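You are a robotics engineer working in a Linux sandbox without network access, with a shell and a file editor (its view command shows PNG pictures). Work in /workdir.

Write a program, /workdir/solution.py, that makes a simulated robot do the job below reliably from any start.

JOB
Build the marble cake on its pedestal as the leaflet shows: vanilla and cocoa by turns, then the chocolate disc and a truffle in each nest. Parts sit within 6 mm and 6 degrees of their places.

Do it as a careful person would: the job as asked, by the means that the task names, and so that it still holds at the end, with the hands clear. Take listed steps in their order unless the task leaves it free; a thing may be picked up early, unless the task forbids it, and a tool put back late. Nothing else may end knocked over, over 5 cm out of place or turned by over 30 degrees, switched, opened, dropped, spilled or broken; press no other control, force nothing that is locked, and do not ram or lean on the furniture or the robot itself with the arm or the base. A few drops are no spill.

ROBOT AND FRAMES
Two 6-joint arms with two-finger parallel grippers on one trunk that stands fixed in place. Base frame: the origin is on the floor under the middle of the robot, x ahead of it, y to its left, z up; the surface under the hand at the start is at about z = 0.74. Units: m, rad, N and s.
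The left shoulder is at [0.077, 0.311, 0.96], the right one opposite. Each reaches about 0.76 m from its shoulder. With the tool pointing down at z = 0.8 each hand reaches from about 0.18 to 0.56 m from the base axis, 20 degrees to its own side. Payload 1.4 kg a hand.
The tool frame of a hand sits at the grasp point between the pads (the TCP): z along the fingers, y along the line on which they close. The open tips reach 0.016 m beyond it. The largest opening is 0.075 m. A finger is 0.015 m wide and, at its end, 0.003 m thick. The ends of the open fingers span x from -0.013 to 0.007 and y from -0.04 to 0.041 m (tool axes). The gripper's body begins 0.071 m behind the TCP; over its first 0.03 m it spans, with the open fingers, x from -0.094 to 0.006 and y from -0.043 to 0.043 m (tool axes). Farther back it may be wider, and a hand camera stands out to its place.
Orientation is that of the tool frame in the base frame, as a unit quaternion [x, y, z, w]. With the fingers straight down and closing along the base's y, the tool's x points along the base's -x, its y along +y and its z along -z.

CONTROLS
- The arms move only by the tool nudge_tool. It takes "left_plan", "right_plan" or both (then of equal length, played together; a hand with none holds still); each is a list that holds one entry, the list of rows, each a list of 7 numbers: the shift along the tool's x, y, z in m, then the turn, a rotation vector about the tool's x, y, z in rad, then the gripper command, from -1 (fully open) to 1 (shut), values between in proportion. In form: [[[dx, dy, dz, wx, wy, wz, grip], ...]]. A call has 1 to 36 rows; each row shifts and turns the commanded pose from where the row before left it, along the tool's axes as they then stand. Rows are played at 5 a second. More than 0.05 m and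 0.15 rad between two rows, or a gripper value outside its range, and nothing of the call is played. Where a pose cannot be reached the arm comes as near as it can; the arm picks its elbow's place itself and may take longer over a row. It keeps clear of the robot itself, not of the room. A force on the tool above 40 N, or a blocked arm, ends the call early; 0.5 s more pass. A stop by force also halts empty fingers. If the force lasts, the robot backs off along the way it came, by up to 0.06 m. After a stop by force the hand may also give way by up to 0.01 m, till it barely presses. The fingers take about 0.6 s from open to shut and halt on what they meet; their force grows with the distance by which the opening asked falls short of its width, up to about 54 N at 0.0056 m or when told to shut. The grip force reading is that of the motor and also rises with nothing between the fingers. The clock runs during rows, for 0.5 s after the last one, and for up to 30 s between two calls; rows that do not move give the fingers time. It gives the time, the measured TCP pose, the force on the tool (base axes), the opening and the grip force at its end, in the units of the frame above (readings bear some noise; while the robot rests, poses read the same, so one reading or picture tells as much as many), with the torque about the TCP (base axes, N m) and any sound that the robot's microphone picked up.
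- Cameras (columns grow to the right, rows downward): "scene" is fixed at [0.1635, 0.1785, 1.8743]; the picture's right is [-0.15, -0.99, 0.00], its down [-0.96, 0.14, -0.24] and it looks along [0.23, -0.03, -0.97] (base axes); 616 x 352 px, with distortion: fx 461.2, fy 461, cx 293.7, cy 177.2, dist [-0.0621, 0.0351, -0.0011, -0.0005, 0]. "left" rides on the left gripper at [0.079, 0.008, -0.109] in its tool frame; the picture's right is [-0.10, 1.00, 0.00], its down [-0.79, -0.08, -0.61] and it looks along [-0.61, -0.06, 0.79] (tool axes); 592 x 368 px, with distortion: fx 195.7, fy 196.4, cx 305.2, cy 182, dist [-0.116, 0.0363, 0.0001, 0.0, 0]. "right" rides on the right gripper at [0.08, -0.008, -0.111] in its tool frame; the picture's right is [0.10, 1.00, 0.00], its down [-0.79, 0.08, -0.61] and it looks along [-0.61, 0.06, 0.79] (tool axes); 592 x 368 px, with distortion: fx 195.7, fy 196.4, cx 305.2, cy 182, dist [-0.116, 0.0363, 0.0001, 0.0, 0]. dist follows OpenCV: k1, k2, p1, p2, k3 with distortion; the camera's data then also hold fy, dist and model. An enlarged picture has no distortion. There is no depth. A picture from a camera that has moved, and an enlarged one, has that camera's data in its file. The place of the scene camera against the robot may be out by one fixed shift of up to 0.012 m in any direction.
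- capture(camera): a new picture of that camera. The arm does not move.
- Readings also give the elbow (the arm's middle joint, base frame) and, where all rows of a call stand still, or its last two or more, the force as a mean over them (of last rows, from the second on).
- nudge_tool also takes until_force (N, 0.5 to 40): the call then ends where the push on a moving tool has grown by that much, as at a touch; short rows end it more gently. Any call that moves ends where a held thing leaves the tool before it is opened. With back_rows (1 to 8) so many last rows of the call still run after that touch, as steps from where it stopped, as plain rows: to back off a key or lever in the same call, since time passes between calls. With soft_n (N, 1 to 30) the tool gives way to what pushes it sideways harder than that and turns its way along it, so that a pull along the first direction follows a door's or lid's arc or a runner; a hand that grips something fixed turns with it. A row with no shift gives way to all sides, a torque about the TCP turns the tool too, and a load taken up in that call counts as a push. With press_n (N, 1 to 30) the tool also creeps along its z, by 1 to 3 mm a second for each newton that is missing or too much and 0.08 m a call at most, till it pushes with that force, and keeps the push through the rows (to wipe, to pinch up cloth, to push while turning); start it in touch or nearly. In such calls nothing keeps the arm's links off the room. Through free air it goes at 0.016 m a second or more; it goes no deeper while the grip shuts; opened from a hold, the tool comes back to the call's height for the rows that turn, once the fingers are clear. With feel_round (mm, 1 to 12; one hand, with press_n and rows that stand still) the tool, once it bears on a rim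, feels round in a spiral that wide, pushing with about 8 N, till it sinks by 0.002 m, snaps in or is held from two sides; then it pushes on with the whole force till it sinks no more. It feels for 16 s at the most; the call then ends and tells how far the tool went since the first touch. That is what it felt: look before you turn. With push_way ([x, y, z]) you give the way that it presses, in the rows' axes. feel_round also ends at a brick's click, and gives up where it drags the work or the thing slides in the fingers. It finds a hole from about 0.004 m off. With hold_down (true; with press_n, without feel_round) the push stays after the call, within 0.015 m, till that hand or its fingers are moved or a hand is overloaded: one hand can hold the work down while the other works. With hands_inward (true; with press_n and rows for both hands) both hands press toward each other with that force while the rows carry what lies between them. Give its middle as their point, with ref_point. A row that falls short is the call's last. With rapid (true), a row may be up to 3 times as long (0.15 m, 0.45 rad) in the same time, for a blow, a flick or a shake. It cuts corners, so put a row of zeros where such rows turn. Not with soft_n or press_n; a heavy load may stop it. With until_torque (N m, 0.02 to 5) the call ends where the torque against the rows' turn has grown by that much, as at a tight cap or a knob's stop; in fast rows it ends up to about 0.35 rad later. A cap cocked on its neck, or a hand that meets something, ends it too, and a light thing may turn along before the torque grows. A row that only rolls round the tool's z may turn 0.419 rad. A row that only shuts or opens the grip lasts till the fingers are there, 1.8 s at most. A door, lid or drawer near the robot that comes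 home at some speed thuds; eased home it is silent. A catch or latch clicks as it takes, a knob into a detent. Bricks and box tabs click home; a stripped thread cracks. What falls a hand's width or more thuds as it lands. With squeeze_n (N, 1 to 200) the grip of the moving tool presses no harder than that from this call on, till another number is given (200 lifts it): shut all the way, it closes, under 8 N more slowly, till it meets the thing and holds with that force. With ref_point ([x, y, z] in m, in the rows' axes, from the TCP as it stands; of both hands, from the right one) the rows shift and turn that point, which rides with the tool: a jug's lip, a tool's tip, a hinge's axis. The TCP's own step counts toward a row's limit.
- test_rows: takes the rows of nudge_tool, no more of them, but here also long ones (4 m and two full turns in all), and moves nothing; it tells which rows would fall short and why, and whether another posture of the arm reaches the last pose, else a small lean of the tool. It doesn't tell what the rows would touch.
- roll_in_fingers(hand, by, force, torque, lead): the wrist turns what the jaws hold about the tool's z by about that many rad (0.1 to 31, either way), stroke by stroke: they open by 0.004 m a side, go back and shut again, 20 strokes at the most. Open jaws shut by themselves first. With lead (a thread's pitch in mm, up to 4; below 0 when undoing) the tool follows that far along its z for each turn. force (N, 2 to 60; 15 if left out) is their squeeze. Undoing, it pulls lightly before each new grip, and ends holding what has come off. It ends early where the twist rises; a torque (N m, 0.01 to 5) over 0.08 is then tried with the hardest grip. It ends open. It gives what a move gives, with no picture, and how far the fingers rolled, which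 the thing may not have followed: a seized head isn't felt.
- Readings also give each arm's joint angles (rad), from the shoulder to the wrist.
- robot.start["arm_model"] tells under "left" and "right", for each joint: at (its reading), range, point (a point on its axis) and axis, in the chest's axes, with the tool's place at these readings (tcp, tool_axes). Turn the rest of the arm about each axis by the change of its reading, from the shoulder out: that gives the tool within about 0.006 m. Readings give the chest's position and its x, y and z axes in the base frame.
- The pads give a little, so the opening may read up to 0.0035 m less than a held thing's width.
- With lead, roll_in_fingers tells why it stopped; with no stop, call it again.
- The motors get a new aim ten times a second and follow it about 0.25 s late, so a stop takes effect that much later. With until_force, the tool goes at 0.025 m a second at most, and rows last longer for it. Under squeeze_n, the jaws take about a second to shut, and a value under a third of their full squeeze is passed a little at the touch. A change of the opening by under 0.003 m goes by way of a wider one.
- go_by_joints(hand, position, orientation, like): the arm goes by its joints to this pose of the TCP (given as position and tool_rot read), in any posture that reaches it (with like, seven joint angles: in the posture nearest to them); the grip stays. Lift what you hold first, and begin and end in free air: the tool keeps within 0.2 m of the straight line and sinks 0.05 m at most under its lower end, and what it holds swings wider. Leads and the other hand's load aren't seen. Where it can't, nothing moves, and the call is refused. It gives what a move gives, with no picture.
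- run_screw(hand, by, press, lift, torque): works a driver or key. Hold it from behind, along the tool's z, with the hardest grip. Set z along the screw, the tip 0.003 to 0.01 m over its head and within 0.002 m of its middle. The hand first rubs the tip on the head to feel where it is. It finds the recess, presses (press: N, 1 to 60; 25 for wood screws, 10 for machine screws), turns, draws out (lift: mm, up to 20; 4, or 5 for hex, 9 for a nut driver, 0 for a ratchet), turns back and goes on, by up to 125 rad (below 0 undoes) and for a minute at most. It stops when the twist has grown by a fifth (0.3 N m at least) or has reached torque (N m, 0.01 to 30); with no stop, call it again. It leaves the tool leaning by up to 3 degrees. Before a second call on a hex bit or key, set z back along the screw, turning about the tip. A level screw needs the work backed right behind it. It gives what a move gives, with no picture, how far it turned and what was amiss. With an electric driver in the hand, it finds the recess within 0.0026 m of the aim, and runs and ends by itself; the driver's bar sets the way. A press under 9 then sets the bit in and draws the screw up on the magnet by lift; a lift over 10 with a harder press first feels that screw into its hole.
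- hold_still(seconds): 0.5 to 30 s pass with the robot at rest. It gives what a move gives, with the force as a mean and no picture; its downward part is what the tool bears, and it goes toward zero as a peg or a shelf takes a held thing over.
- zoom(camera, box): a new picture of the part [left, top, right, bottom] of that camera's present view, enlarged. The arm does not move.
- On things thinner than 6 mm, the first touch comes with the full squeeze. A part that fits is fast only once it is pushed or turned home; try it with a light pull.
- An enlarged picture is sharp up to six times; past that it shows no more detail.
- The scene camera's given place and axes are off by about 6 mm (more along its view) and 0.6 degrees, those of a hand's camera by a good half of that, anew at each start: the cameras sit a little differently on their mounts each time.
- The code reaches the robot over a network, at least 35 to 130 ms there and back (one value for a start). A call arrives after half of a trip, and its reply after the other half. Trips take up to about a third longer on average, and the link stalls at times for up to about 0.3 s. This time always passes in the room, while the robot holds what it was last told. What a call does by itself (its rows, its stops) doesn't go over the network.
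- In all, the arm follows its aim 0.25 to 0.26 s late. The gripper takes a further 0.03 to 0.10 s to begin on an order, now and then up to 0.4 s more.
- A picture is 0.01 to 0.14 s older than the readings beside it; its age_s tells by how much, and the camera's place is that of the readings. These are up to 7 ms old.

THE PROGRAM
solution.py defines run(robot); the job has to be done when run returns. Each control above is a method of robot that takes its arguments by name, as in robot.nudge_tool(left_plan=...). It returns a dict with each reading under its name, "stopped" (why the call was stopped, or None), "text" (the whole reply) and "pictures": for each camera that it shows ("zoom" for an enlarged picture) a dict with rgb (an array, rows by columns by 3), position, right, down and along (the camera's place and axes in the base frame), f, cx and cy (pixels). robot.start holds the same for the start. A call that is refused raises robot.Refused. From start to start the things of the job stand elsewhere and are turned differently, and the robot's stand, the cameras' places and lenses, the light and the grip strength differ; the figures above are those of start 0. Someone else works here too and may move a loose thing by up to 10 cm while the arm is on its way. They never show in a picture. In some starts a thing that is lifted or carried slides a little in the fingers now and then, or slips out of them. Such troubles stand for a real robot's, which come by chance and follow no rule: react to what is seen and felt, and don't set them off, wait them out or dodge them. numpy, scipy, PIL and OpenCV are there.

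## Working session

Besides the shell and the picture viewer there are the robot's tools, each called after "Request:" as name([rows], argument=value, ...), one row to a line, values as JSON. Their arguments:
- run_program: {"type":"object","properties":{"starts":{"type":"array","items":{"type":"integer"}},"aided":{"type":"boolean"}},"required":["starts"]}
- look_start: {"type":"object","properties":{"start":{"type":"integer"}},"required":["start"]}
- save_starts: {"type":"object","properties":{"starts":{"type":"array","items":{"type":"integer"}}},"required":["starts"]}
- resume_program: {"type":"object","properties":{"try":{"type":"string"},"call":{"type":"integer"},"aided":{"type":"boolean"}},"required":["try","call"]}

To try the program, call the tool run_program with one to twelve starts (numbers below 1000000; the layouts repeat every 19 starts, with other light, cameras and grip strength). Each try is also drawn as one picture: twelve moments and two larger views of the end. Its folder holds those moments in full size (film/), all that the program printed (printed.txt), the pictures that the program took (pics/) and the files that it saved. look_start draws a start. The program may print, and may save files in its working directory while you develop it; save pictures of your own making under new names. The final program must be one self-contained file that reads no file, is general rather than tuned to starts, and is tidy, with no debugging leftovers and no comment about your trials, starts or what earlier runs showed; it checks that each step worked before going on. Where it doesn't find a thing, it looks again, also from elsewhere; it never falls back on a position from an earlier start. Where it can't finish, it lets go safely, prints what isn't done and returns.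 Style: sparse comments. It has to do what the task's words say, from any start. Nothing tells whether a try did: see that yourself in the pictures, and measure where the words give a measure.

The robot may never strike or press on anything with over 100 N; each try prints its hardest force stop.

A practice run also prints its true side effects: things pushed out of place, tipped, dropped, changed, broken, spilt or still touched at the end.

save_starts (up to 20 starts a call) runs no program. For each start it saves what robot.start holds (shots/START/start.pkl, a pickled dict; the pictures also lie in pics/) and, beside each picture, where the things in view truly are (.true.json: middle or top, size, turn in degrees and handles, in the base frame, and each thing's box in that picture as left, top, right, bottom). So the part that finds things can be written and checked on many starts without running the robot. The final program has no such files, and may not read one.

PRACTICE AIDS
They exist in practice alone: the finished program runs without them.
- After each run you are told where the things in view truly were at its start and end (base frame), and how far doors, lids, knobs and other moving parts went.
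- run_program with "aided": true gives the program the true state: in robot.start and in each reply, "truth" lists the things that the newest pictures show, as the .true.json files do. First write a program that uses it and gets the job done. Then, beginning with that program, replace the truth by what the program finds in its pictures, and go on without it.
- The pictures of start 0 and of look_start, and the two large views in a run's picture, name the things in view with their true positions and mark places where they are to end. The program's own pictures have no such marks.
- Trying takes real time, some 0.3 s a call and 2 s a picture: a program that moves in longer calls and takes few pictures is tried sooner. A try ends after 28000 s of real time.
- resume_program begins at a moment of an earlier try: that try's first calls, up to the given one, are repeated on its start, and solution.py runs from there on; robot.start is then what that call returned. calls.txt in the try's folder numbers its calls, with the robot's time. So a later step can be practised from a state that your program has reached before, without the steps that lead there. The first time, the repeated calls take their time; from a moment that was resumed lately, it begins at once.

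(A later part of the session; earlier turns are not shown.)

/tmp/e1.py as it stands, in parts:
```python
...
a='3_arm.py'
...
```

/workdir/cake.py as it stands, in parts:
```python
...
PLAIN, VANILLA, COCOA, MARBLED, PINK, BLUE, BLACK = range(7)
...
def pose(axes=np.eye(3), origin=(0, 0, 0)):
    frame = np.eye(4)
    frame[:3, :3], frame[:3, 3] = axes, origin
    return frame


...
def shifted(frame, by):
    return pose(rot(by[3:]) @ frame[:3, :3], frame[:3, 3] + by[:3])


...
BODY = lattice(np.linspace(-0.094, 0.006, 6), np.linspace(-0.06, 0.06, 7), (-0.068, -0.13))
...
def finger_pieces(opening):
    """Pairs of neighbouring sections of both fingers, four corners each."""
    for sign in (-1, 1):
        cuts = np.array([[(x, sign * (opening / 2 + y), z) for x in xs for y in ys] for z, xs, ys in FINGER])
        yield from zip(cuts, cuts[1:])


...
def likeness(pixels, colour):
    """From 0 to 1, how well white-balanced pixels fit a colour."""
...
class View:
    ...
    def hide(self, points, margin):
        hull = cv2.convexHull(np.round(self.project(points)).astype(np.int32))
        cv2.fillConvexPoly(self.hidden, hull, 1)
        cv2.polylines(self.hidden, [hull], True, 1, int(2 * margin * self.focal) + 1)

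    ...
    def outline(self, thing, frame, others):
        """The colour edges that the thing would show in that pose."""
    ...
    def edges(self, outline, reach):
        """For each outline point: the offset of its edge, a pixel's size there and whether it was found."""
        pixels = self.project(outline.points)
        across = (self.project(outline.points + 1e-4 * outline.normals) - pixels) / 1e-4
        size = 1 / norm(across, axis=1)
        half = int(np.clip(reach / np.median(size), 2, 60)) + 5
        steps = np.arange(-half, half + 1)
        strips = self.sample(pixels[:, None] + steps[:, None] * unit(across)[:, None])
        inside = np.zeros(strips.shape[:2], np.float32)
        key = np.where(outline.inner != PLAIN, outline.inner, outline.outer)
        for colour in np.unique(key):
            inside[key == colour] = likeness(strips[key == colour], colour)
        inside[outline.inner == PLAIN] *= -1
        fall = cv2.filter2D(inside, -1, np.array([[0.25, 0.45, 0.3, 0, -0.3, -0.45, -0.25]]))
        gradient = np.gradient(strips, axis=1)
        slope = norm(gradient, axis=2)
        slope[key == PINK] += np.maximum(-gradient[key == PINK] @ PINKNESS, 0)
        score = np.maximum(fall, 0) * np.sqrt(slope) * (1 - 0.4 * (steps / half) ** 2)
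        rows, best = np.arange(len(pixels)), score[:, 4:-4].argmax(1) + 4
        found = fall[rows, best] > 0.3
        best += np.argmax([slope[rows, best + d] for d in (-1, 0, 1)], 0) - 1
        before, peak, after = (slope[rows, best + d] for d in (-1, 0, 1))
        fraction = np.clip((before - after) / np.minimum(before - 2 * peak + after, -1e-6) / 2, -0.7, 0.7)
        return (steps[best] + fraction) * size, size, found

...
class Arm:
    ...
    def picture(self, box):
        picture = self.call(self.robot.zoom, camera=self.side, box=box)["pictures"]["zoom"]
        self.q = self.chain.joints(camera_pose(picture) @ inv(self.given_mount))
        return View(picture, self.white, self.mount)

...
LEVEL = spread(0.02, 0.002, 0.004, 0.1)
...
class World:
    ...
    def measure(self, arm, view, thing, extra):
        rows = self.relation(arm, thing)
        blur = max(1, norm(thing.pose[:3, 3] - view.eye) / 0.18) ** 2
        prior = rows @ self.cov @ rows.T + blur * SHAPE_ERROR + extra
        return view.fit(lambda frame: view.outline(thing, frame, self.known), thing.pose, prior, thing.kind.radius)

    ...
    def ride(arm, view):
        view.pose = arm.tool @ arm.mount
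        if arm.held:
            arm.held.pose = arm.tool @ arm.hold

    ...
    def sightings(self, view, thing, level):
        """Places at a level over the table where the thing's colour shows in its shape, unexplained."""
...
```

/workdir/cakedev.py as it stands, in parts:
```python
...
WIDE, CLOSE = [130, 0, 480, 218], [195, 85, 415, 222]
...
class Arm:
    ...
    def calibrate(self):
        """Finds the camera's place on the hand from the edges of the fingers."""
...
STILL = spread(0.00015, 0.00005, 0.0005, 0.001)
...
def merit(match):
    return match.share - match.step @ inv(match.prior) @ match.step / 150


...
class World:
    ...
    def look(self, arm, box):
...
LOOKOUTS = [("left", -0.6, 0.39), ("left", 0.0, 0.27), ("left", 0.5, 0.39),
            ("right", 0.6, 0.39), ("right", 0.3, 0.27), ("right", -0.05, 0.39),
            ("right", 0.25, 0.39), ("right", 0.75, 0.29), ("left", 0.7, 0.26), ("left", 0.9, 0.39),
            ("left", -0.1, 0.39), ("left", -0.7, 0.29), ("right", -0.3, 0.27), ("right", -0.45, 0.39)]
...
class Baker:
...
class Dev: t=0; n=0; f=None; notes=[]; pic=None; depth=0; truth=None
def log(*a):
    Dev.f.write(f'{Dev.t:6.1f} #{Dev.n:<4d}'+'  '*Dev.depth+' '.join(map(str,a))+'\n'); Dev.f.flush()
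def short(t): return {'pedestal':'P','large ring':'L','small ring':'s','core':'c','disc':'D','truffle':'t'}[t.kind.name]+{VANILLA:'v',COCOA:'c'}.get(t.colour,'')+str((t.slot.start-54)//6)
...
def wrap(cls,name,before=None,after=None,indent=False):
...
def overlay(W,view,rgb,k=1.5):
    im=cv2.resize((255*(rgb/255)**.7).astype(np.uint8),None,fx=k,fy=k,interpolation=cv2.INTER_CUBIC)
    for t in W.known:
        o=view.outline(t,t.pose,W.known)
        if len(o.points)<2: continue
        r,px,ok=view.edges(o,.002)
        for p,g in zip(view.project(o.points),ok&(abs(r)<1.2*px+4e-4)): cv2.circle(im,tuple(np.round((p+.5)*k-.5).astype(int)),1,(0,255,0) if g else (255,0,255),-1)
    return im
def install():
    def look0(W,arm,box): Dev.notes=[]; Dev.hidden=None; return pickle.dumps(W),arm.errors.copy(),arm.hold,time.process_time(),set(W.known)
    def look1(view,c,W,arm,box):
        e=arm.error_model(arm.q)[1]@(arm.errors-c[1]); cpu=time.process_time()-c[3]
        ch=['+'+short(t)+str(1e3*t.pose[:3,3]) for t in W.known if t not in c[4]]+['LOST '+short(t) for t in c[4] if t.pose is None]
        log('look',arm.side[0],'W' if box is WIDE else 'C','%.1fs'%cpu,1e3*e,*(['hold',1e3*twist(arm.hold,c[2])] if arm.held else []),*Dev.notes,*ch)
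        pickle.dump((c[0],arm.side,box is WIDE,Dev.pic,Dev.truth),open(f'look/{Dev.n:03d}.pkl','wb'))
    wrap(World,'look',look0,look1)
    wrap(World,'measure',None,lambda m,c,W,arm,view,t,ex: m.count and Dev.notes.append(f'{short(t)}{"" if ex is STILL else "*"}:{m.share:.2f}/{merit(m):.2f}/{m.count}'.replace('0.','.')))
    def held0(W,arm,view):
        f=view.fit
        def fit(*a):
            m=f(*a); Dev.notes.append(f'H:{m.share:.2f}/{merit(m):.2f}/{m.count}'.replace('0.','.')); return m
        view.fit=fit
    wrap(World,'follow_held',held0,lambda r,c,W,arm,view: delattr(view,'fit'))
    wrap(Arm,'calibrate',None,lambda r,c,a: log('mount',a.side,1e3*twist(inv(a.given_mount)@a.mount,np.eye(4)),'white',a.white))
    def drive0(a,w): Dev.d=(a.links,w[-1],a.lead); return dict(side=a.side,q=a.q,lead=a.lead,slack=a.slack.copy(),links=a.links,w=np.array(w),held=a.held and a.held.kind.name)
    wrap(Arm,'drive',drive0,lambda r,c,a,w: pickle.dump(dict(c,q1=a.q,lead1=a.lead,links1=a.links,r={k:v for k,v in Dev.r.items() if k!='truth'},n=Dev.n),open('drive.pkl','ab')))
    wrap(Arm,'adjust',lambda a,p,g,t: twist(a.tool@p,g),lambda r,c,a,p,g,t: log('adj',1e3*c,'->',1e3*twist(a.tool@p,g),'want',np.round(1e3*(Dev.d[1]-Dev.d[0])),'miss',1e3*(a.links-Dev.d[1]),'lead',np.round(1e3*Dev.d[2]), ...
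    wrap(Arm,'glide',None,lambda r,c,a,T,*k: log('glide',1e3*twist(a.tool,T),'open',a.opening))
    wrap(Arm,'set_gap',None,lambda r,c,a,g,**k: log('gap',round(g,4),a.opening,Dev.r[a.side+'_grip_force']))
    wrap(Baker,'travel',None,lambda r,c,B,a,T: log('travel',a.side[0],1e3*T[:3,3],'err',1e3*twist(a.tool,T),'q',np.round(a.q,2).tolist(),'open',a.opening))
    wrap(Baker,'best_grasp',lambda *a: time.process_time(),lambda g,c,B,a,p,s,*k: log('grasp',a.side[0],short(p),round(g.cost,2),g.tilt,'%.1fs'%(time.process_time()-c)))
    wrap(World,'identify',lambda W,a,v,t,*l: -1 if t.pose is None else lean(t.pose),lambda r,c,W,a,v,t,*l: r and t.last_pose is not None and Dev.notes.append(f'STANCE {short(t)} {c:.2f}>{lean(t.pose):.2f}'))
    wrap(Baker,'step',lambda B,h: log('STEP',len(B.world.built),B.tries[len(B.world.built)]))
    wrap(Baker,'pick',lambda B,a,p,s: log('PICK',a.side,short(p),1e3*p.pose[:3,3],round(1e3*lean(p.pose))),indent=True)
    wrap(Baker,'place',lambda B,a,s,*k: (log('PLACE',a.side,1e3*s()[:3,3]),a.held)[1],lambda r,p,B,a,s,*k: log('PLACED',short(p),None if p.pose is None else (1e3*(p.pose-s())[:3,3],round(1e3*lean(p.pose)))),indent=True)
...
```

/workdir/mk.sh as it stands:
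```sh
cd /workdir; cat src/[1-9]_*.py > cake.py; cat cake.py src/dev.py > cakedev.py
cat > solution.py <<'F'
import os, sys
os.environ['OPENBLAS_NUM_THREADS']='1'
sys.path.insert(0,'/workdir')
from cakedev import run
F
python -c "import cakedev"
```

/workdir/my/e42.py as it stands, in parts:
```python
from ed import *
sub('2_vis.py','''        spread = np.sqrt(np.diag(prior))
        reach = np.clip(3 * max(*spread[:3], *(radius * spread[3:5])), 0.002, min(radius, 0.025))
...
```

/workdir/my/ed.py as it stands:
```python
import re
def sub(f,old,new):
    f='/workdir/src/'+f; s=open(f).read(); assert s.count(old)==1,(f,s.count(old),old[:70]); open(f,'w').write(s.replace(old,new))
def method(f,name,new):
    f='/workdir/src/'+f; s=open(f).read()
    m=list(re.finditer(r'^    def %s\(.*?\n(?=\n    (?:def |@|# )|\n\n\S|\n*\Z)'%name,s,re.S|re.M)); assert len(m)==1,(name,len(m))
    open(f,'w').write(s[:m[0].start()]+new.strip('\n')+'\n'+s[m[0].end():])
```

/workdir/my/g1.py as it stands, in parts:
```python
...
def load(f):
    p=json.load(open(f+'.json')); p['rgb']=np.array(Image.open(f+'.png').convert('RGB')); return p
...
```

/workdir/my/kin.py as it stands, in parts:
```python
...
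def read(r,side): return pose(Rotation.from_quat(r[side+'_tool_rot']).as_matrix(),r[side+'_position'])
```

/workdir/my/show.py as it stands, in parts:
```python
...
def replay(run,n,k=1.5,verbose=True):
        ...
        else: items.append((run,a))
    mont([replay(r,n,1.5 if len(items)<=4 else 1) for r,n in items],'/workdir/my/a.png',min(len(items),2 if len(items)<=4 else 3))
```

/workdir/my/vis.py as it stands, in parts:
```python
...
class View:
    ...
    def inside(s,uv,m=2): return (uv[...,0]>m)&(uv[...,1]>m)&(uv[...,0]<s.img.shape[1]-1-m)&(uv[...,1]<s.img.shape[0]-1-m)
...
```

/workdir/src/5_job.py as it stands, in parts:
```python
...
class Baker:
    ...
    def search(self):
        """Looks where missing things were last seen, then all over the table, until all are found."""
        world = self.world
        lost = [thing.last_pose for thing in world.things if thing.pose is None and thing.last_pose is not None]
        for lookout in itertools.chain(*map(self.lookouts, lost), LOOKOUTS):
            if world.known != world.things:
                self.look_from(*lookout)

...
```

View /workdir/my/d.png

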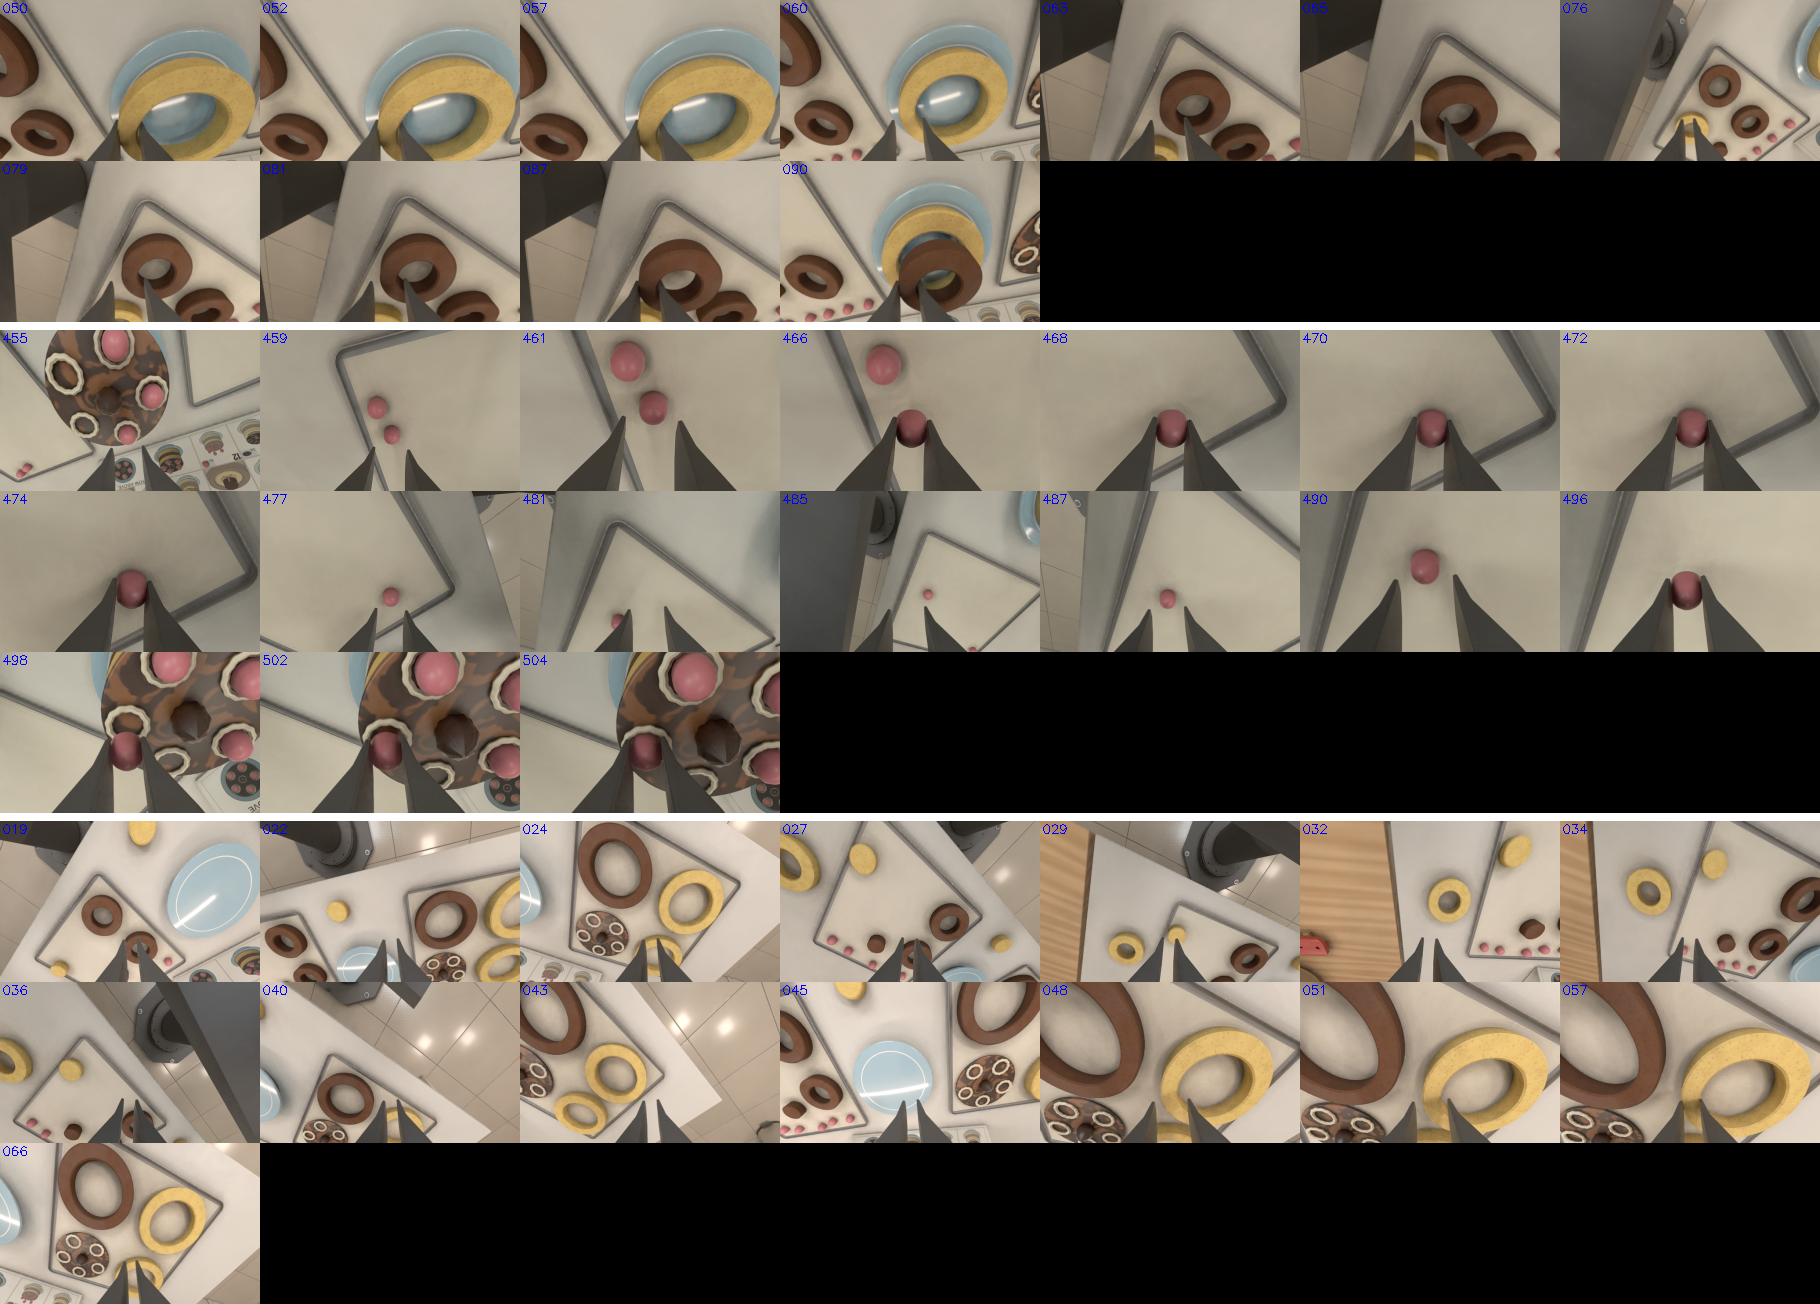

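Request:
save_starts(starts=[129])

```text
shots/129: start.pkl, pics/000_scene.true.json, pics/000_right.true.json, pics/000_left.true.json
```

```bash
cd /workdir && cat > my/replay.py <<'E'
import sys,glob,json,pickle; sys.path.insert(0,'/workdir')
from cakedev import *
from PIL import Image
run_,start,hi=sys.argv[1],sys.argv[2],int(sys.argv[3])
fs=[f for f in sorted(glob.glob(f'/workdir/runs/{run_}/pics/*_zoom.png')) if int(f.split('/')[-1][:3])<=hi]
class R:
    Refused=KeyError
    start=pickle.load(open(f'/workdir/shots/{start}/start.pkl','rb'))
    def zoom(s,camera,box):
        f=fs.pop(0); p=json.load(open(f[:-3]+'json')); p['rgb']=np.array(Image.open(f).convert('RGB')); R.f=f; return {'pictures':{'zoom':p}}
def set_gap(a,g,**k): a.gap=a.opening=g
Arm.set_gap=set_gap; Arm.lead=property(lambda a: np.zeros(6))
B=Baker(R()); W=B.world
B.right.calibrate(); B.left.calibrate(); print('white',B.left.white,B.right.white)
wrap(World,'measure',None,lambda m,c,W,arm,view,t,ex: m.count and Dev.notes.append(f'{short(t)}{"" if ex is STILL else "*"}:{m.share:.2f}/{merit(m):.2f}/{m.count}'.replace('0.','.')))
for side,*_ in LOOKOUTS:
    if not fs: break
    Dev.notes=[]; W.look(getattr(B,side),WIDE)
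    print(R.f[-12:-9],side,*Dev.notes,'\n    missing',[short(t) for t in W.things if t.pose is None])
E
python my/replay.py 019_start129 129 45
```

```text
white [200.6 184.  165.9] [165.  153.  137.8]
019 left P0*:.59/.56/115 D1*:.07/.07/142 D1*:.05/.04/152 D1*:.09/.09/157 D1*:.08/.07/159 D1*:.07/.04/162 D1*:.04/.04/144 D1*:.09/.08/280 D1*:.09/.09/280 D1*:.04/.03/284 D1*:.09/.09/283 D1*:.10/.09/283 D1*:.09/.09/279 D1*:.22/.22/138 D1*:.18/.17/148 D1*:.13/.12/133 D1*:.13/.12/130 D1*:.14/.13/123 D1*:.17/.16/141 sc5*:1.00/1.00/161 sc7*:.97/.97/75 cv8*:1.00/1.00/56 cv10*:1.00/1.00/84 t11*:1.00/1.00/80 t12*:.44/.44/34 t12*:.26/.26/84 
    missing ['P0', 'D1', 'Lv2', 'Lc3', 'Lv4', 'sv6', 'cc9', 't12', 't13', 't14', 't15']
022 left sc5:1.00/.95/130 sc7:.98/.98/95 cv8:.98/.97/82 P0*:.91/.91/47 D1*:.08/.08/188 D1*:.08/.07/197 D1*:.09/.09/199 D1*:.10/.09/200 D1*:.10/.09/184 D1*:.11/.10/179 D1*:.98/.98/183 Lv2*:.94/.94/128 Lc3*:1.00/1.00/216 Lv4*:.96/.96/97 
    missing ['P0', 'sv6', 'cc9', 't12', 't13', 't14', 't15']
024 left D1:.95/.94/273 Lv2:.93/.92/81 Lc3:1.00/1.00/203 Lv4:.93/.93/216 
    missing ['P0', 'sv6', 'cc9', 't12', 't13', 't14', 't15']
027 right sc5:1.00/1.00/151 sc7:1.00/.99/45 cv8:1.00/.99/84 cv10:.98/.97/82 t11:1.00/1.00/33 P0*:1.00/.94/26 sv6*:.97/.97/108 cc9*:1.00/1.00/82 t12*:1.00/1.00/80 t13*:1.00/1.00/80 t14*:1.00/1.00/80 
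    missing ['P0', 't15']
029 right sc5:.98/.96/135 sv6:.96/.94/146 sc7:1.00/1.00/24 cv10:.90/.90/70 
    missing ['P0', 't15']
032 right sv6:.90/.90/168 cc9:1.00/1.00/84 cv10:1.00/1.00/82 t12:1.00/1.00/80 t13:1.00/1.00/80 t14:1.00/1.00/84 t15*:1.00/1.00/84 
    missing ['P0']
034 right sc5:1.00/.98/109 sv6:.97/.95/168 sc7:.99/.98/135 cc9:1.00/.99/82 cv10:.93/.92/82 t11:1.00/1.00/84 t12:1.00/1.00/31 t14:1.00/1.00/80 t15:1.00/1.00/80 P0*:.30/.27/27 
    missing ['P0']
036 right sc5:1.00/1.00/29 sv6:.92/.91/88 cv8:1.00/1.00/25 cc9:1.00/1.00/84 cv10:.96/.96/82 t12:1.00/1.00/84 t13:1.00/1.00/84 
    missing ['P0']
040 left D1:.98/.98/166 Lc3:.99/.99/213 Lv4:.90/.90/42 cv8:1.00/1.00/16 
    missing ['P0']
043 left D1:.97/.97/129 Lv2:.95/.95/196 Lc3:.98/.98/127 Lv4:.96/.96/216 
    missing ['P0']
045 left D1:1.00/.98/277 Lv2:.97/.97/32 Lc3:.98/.98/122 sc5:1.00/.98/75 sc7:1.00/1.00/136 cv8:1.00/1.00/39 cc9:1.00/1.00/86 t11:1.00/1.00/80 t14:1.00/1.00/84 t15:1.00/1.00/84 P0*:.98/.98/149 
    missing []
```

```bash
cd /workdir && cat > my/replay2.py <<'E'
exec(open('/workdir/my/replay.py').read().split("for side,*_ in LOOKOUTS")[0])
arm=B.left; t=W.pedestal
view=arm.picture(WIDE); rgb=np.array(Image.open(R.f).convert('RGB'))
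for block in [BODY, *(np.vstack(piece) for piece in finger_pieces(arm.opening))]: view.hide(block, 0.015)
W.ride(arm,view)
pl=list(W.sightings(view,t,0)); print(1e3*np.array(pl))
t.pose=pose(origin=pl[0]); a=overlay(W,view,rgb,1)
m=W.measure(arm,view,t,LEVEL); print(m.share,1e3*m.step,1e3*np.sqrt(np.diag(m.prior)))
t.pose=shifted(t.pose,m.step); b=overlay(W,view,rgb,1)
c=np.repeat((255*likeness(view.image,BLUE)).astype(np.uint8)[...,None],3,2)
Image.fromarray(np.hstack([a,b,c])).save('/workdir/my/a.png')
E
python my/replay2.py 019_start129 129 45
```

```text
white [200.6 184.  165.9] [165.  153.  137.8]
[[470. 200. 740.]]
0.6 [  1.9   5.5 -18.9  28.9  77.4 -19.5] [ 29.7  26.5  12.2  38.7  49.3 119. ]
```

View /workdir/my/a.png

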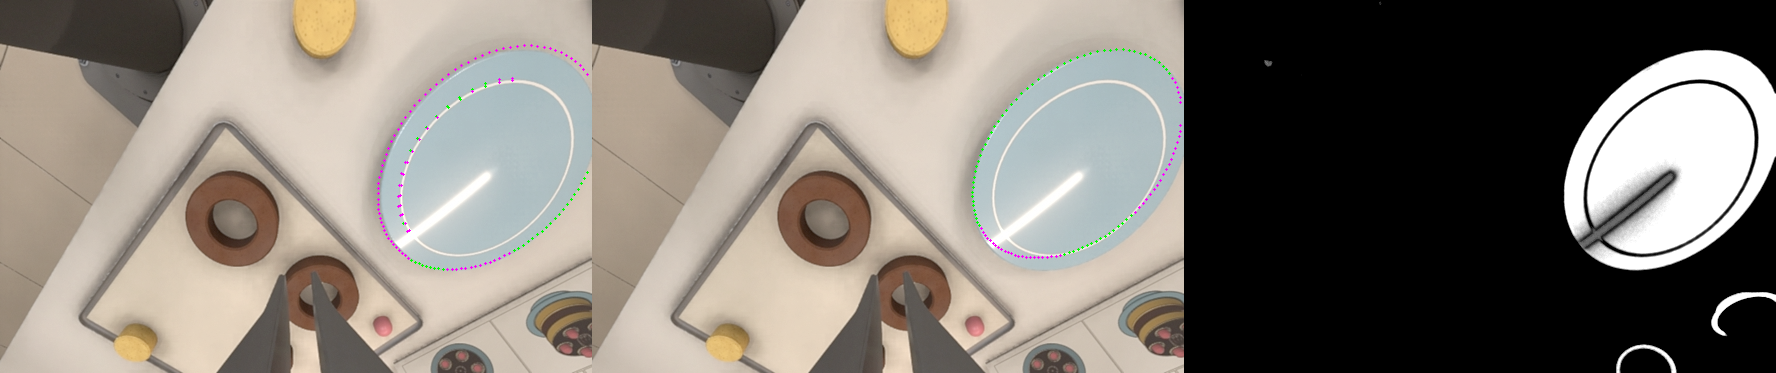

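```bash
cd /workdir && python - <<'E'
import glob,re
for f in sorted(glob.glob('runs/0[01][0-9]_*/log.txt')):
    if f<'runs/008': continue
    out=[]
    for l in open(f):
        if ' look ' not in l: continue
        m=re.findall(r'P0\*?:([^ \n]+)',l); out.append(','.join(m) or '-')
        if '+P0' in l: break
    st=int(re.search(r'start(\d+)',f)[1])
    print(f[5:8],st,st%19,' '.join(out),'LOST' if 'LOST P0' in open(f).read() else '',end=' | ')
E
echo; for d in runs/013_* runs/018_* runs/019_*; do echo -n "${d#runs/} "; done >/dev/null; ls runs/017_start85 runs/012_start57; ls shots | tr '\n' ' '
```

```text
008 20 1 .97/.94/185 LOST | 008 23 4 .98/.96/216 LOST | 008 29 10 .97/.93/205 LOST | 008 34 15 .97/.96/216  | 008 37 18 .96/.95/99  | 008 40 2 .98/.97/216  | 009 38 0 1.00/.99/79  | 009 39 1 .63/.63/104 .96/.94/50 - - - - .20/.18/40 - - - .99/.99/142  | 009 41 3 .66/.62/105 1.00/1.00/133  | 009 42 4 .60/.51/148 .97/.97/69 - .97/.95/36 - - .97/.95/38 - - - .95/.94/168  | 009 44 6 .52/.47/119 .97/.95/120  | 009 45 7 .59/.53/158 .97/.97/75  | 009 46 8 .55/.49/89 .97/.97/120  | 009 47 9 .63/.57/95 1.00/1.00/131  | 009 49 11 .51/.48/61 .98/.97/86  | 009 52 14 .61/.55/104 .99/.99/99  | 009 55 17 .64/.62/113 .99/.98/120  | 009 59 2 .63/.59/154 .99/.98/96  | 010 39 1 .60/.60/107 .96/.95/50 - - - - .23/.21/40 - - - .97/.97/139  | 010 44 6 .50/.45/121 .97/.96/120  | 010 52 14 .62/.57/104 .99/.99/99  | 010 55 17 .63/.61/113 .99/.98/120  | 011 39 1 .59/.59/109 .96/.95/51 - - - - .27/.26/33 - - - .97/.97/140  | 011 44 6 .52/.46/120 .98/.97/120  | 011 52 14 .60/.55/105 .98/.98/99  | 011 55 17 .62/.60/111 .99/.98/120  | 012 57 0 1.00/.99/74  | 012 60 3 .66/.62/102 .99/.99/127  | 012 62 5 1.00/1.00/144  | 012 64 7 .58/.51/162 .97/.97/72 - .98/.98/55 - - .98/.96/43 - - - .98/.98/166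  | 012 65 8 .55/.49/112 .98/.98/146  | 012 67 10 .97/.94/111  | 012 68 11 .57/.54/67 .99/.98/89  | 012 69 12 1.00/1.00/52 .99/.98/76  | 012 70 13 .48/.44/60 .98/.98/88  | 012 72 15 1.00/.99/120  | 012 73 16 .53/.49/120 .97/.97/79  | 012 75 18 1.00/1.00/55 1.00/1.00/80  | 014 103 8 .55/.49/115 .97/.96/120  | 014 108 13 1.00/.99/70 .98/.98/115  | 014 111 16 .62/.57/146 .97/.97/76  | 015 103 8 .51/.45/115 .97/.96/120  | 015 108 13 1.00/.99/70 .98/.98/115  | 015 111 16 .63/.58/146 .97/.97/76  | 015 70 13 .48/.44/60 .98/.98/88  | 015 74 17 .62/.60/113 .99/.98/120  | 015 76 0 1.00/.99/76  | 015 77 1 .54/.54/120 .96/.95/55 - - - - .94/.92/18 - - - .99/.98/138  | 015 78 2 .59/.55/162 .97/.97/95  | 015 80 4 .61/.53/152 1.00/1.00/69 - 1.00/.98/37 - - 1.00/.99/41 - - - .96/.96/164  | 017 81 5 1.00/1.00/140  | 017 82 6 .97/.97/141  | 017 85 9 .57/.50/81 .99/.99/117  | 017 86 10 1.00/.97/107  | 017 90 14 .61/.56/109 .97/.97/99  | 017 94 18 .98/.98/55 .97/.97/79  | 
runs/012_start57:
calls.txt
drive.pkl
film.png
log.txt
printed.txt
solution.py

runs/017_start85:
calls.txt
drive.pkl
film.png
log.txt
printed.txt
solution.py
0 1 10 11 12 129 13 14 15 16 17 18 2 3 4 5 6 7 8 9 
```

Request:
save_starts(starts=[112,113,114,115,116,117,118,119,120,121,122,123])

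```text
shots/112: start.pkl, pics/000_scene.true.json, pics/000_right.true.json, pics/000_left.true.json
shots/113: start.pkl, pics/000_scene.true.json, pics/000_right.true.json, pics/000_left.true.json
shots/114: start.pkl, pics/000_scene.true.json, pics/000_right.true.json, pics/000_left.true.json
shots/115: start.pkl, pics/000_scene.true.json, pics/000_right.true.json, pics/000_left.true.json
shots/116: start.pkl, pics/000_scene.true.json, pics/000_right.true.json, pics/000_left.true.json
shots/117: start.pkl, pics/000_scene.true.json, pics/000_right.true.json, pics/000_left.true.json
shots/118: start.pkl, pics/000_scene.true.json, pics/000_right.true.json, pics/000_left.true.json
shots/119: start.pkl, pics/000_scene.true.json, pics/000_right.true.json, pics/000_left.true.json
shots/120: start.pkl, pics/000_scene.true.json, pics/000_right.true.json, pics/000_left.true.json
shots/121: start.pkl, pics/000_scene.true.json, pics/000_right.true.json, pics/000_left.true.json
shots/122: start.pkl, pics/000_scene.true.json, pics/000_right.true.json, pics/000_left.true.json
shots/123: start.pkl, pics/000_scene.true.json, pics/000_right.true.json, pics/000_left.true.json
```

Request:
save_starts(starts=[124,125,126,127,128,130,131,132,133,134,135])

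```text
shots/124: start.pkl, pics/000_scene.true.json, pics/000_right.true.json, pics/000_left.true.json
shots/125: start.pkl, pics/000_scene.true.json, pics/000_right.true.json, pics/000_left.true.json
shots/126: start.pkl, pics/000_scene.true.json, pics/000_right.true.json, pics/000_left.true.json
shots/127: start.pkl, pics/000_scene.true.json, pics/000_right.true.json, pics/000_left.true.json
shots/128: start.pkl, pics/000_scene.true.json, pics/000_right.true.json, pics/000_left.true.json
shots/130: start.pkl, pics/000_scene.true.json, pics/000_right.true.json, pics/000_left.true.json
shots/131: start.pkl, pics/000_scene.true.json, pics/000_right.true.json, pics/000_left.true.json
shots/132: start.pkl, pics/000_scene.true.json, pics/000_right.true.json, pics/000_left.true.json
shots/133: start.pkl, pics/000_scene.true.json, pics/000_right.true.json, pics/000_left.true.json
shots/134: start.pkl, pics/000_scene.true.json, pics/000_right.true.json, pics/000_left.true.json
shots/135: start.pkl, pics/000_scene.true.json, pics/000_right.true.json, pics/000_left.true.json
```

```bash
cd /workdir && cp -r src my/src_019 && cp cake.py my/solution_019.py && cp cakedev.py my/olddev.py && cd my && cat > e45.py <<'E'
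from ed import *
sub('2_vis.py','''        inside[outline.inner == PLAIN] *= -1
''','''        inside[outline.inner == PLAIN] *= -1
        rim = outline.inner == BLUE  # the thin line painted on the pedestal is not its edge
        inside[rim] = cv2.morphologyEx(inside, cv2.MORPH_CLOSE, np.ones((1, 9), np.uint8))[rim]
''')
E
python e45.py && cd .. && sh mk.sh && cp my/solution_019.py solution.py && cat > my/replay3.py <<'E'
import sys
src=open('/workdir/my/replay.py').read().split("for side,*_ in LOOKOUTS")[0].replace('cakedev',sys.argv[4]).replace("; print('white',B.left.white,B.right.white)","")
exec(src)
out=[]
for side,*_ in LOOKOUTS[:4]:
    Dev.notes=[]; W.look(getattr(B,side),WIDE)
    out.append(','.join(n[2:] for n in Dev.notes if n.startswith('P0')) or '-')
print(*out, None if W.pedestal.pose is None else np.round(1e3*W.pedestal.pose[:3,3]).astype(int),end='')
E
export OPENBLAS_NUM_THREADS=1; for d in runs/018_* runs/019_*; do r=${d#runs/}; s=${r#*start}; python my/replay3.py $r $s 60 olddev > /tmp/o & python my/replay3.py $r $s 60 cakedev > /tmp/n; wait; echo "$s OLD $(cat /tmp/o)  NEW $(cat /tmp/n)"; done
```

```text
112 OLD *:.62/.59/112 *:.98/.98/120 - :.94/.94/98 [374 159 739]  NEW *:.95/.93/114 :.97/.94/120 - :.95/.94/98 [376 159 739]
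113 OLD *:1.00/1.00/56 *:1.00/1.00/80 :.98/.97/52 - [436 254 739]  NEW *:1.00/1.00/56 *:1.00/1.00/80 :.98/.97/52 - [436 254 739]
114 OLD *:1.00/.99/73 :1.00/.99/119 :.96/.95/45 :.92/.92/25 [404 266 739]  NEW *:1.00/.99/71 *:1.00/1.00/119 :.93/.93/46 :1.00/1.00/25 [404 267 739]
115 OLD *:.59/.59/107 *:.95/.94/56 - - None  NEW *:.97/.94/95 :.96/.92/56 :.60/.59/35 :1.00/1.00/21 [482 197 739]
116 OLD *:.63/.59/154 *:.97/.97/97 - :.88/.87/60 [416 166 740]  NEW *:.99/.98/166 :.98/.95/97 - :.83/.82/60 [416 166 740]
117 OLD *:.60/.56/100 *:.99/.98/134 :.60/.60/15 :.00/.00/32 [362 204 740]  NEW *:.96/.96/107 :.99/.96/134 :.86/.84/14 :.00/.00/31 [363 204 739]
118 OLD *:.53/.45/120 *:.99/.98/71 - *:.97/.95/36 None  NEW *:.99/.98/158 :.99/.98/72 - :1.00/.99/37 [437 177 739]
119 OLD *:1.00/1.00/145 :.93/.89/120 - :.97/.96/121 [304 149 739]  NEW *:1.00/1.00/145 :.95/.91/120 - :.98/.97/121 [304 149 739]
120 OLD *:.50/.45/131 *:.98/.98/120 - :1.00/.99/94 [383 157 739]  NEW *:.96/.96/140 :.98/.96/120 - :1.00/.99/94 [381 159 739]
121 OLD *:.54/.48/154 *:.97/.97/74 - :.95/.94/57 [439 155 739]  NEW *:.98/.98/166 :.96/.94/75 - :.96/.95/57 [438 156 739]
122 OLD *:.54/.48/109 *:.97/.97/142 - :.95/.94/121 [358 170 739]  NEW *:.94/.94/120 :.97/.95/140 - :.94/.93/121 [359 171 739]
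123 OLD *:.56/.49/79 *:.98/.98/130 :.70/.70/27 :.98/.97/53 [369 223 739]  NEW *:.98/.97/108 :1.00/.96/131 :.74/.73/27 :.98/.97/53 [368 221 739]
124 OLD *:1.00/.97/120 :1.00/.99/58 :.79/.79/43 :.96/.96/25 [459 225 739]  NEW *:1.00/.97/120 :1.00/.99/58 :.95/.95/43 :.96/.96/25 [459 225 739]
125 OLD *:.54/.52/61 *:.98/.98/89 :.96/.95/49 :1.00/.99/38 [413 262 739]  NEW *:.98/.97/82 :.98/.95/88 :.94/.93/49 :1.00/.99/37 [414 260 739]
126 OLD *:1.00/1.00/52 *:.97/.97/78 :.84/.82/51 :1.00/1.00/35 [440 254 739]  NEW *:1.00/1.00/57 *:.97/.97/78 :.84/.82/51 :1.00/1.00/35 [440 254 739]
127 OLD *:1.00/.99/73 :.97/.95/88 :1.00/.99/52 :1.00/1.00/21 [415 269 739]  NEW *:1.00/.99/72 *:.98/.98/86 :1.00/.99/53 - [413 272 739]
128 OLD *:.55/.49/86 *:.97/.97/98 :.71/.71/24 :.88/.85/56 [380 205 740]  NEW *:.97/.96/116 :.97/.95/98 :.67/.66/24 :.98/.96/56 [378 204 739]
129 OLD *:.59/.56/115 *:.91/.91/47 - *:1.00/.94/26 None  NEW *:1.00/.99/135 :.94/.91/47 :.72/.72/36,*:.75/.75/36 :1.00/1.00/26 [474 210 739]
130 OLD *:.53/.48/120 *:.96/.96/75 :.86/.84/29 :1.00/.99/47 [429 202 739]  NEW *:.99/.99/158 :.96/.93/75 :.72/.70/29 :1.00/.99/47 [429 203 738]
131 OLD *:.59/.57/118 *:.97/.96/120 - :.99/.99/103 [374 158 739]  NEW *:.93/.92/123 :.96/.92/120 - :.97/.97/103 [376 159 739]
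132 OLD *:1.00/1.00/59 *:1.00/1.00/82 :.93/.91/54 :1.00/1.00/36 [436 254 739]  NEW *:1.00/1.00/59 *:1.00/1.00/82 :.93/.91/54 :1.00/1.00/36 [436 254 739]
133 OLD *:1.00/.99/78 :1.00/.99/89 :.98/.97/49 - [404 267 739]  NEW *:1.00/.99/78 :1.00/.99/89 :.98/.97/49 - [404 267 739]
134 OLD *:.59/.59/108 *:1.00/1.00/61 - - None  NEW *:.98/.95/96 :1.00/.96/61 :.45/.44/31 :.95/.95/22 [482 197 739]
135 OLD *:.59/.55/160 *:1.00/1.00/92 - :.80/.79/54 [417 165 740]  NEW *:.98/.97/170 :.99/.97/92 - :.91/.89/56 [418 164 740]
```

```bash
cd /workdir && cp cake.py solution.py && diff my/solution_019.py solution.py; md5sum solution.py
```

```text
403a404,405
>         rim = outline.inner == BLUE  # the thin line painted on the pedestal is not its edge
>         inside[rim] = cv2.morphologyEx(inside, cv2.MORPH_CLOSE, np.ones((1, 9), np.uint8))[rim]
761c77878ac8891152c84b98d6b2c66c  solution.py
```

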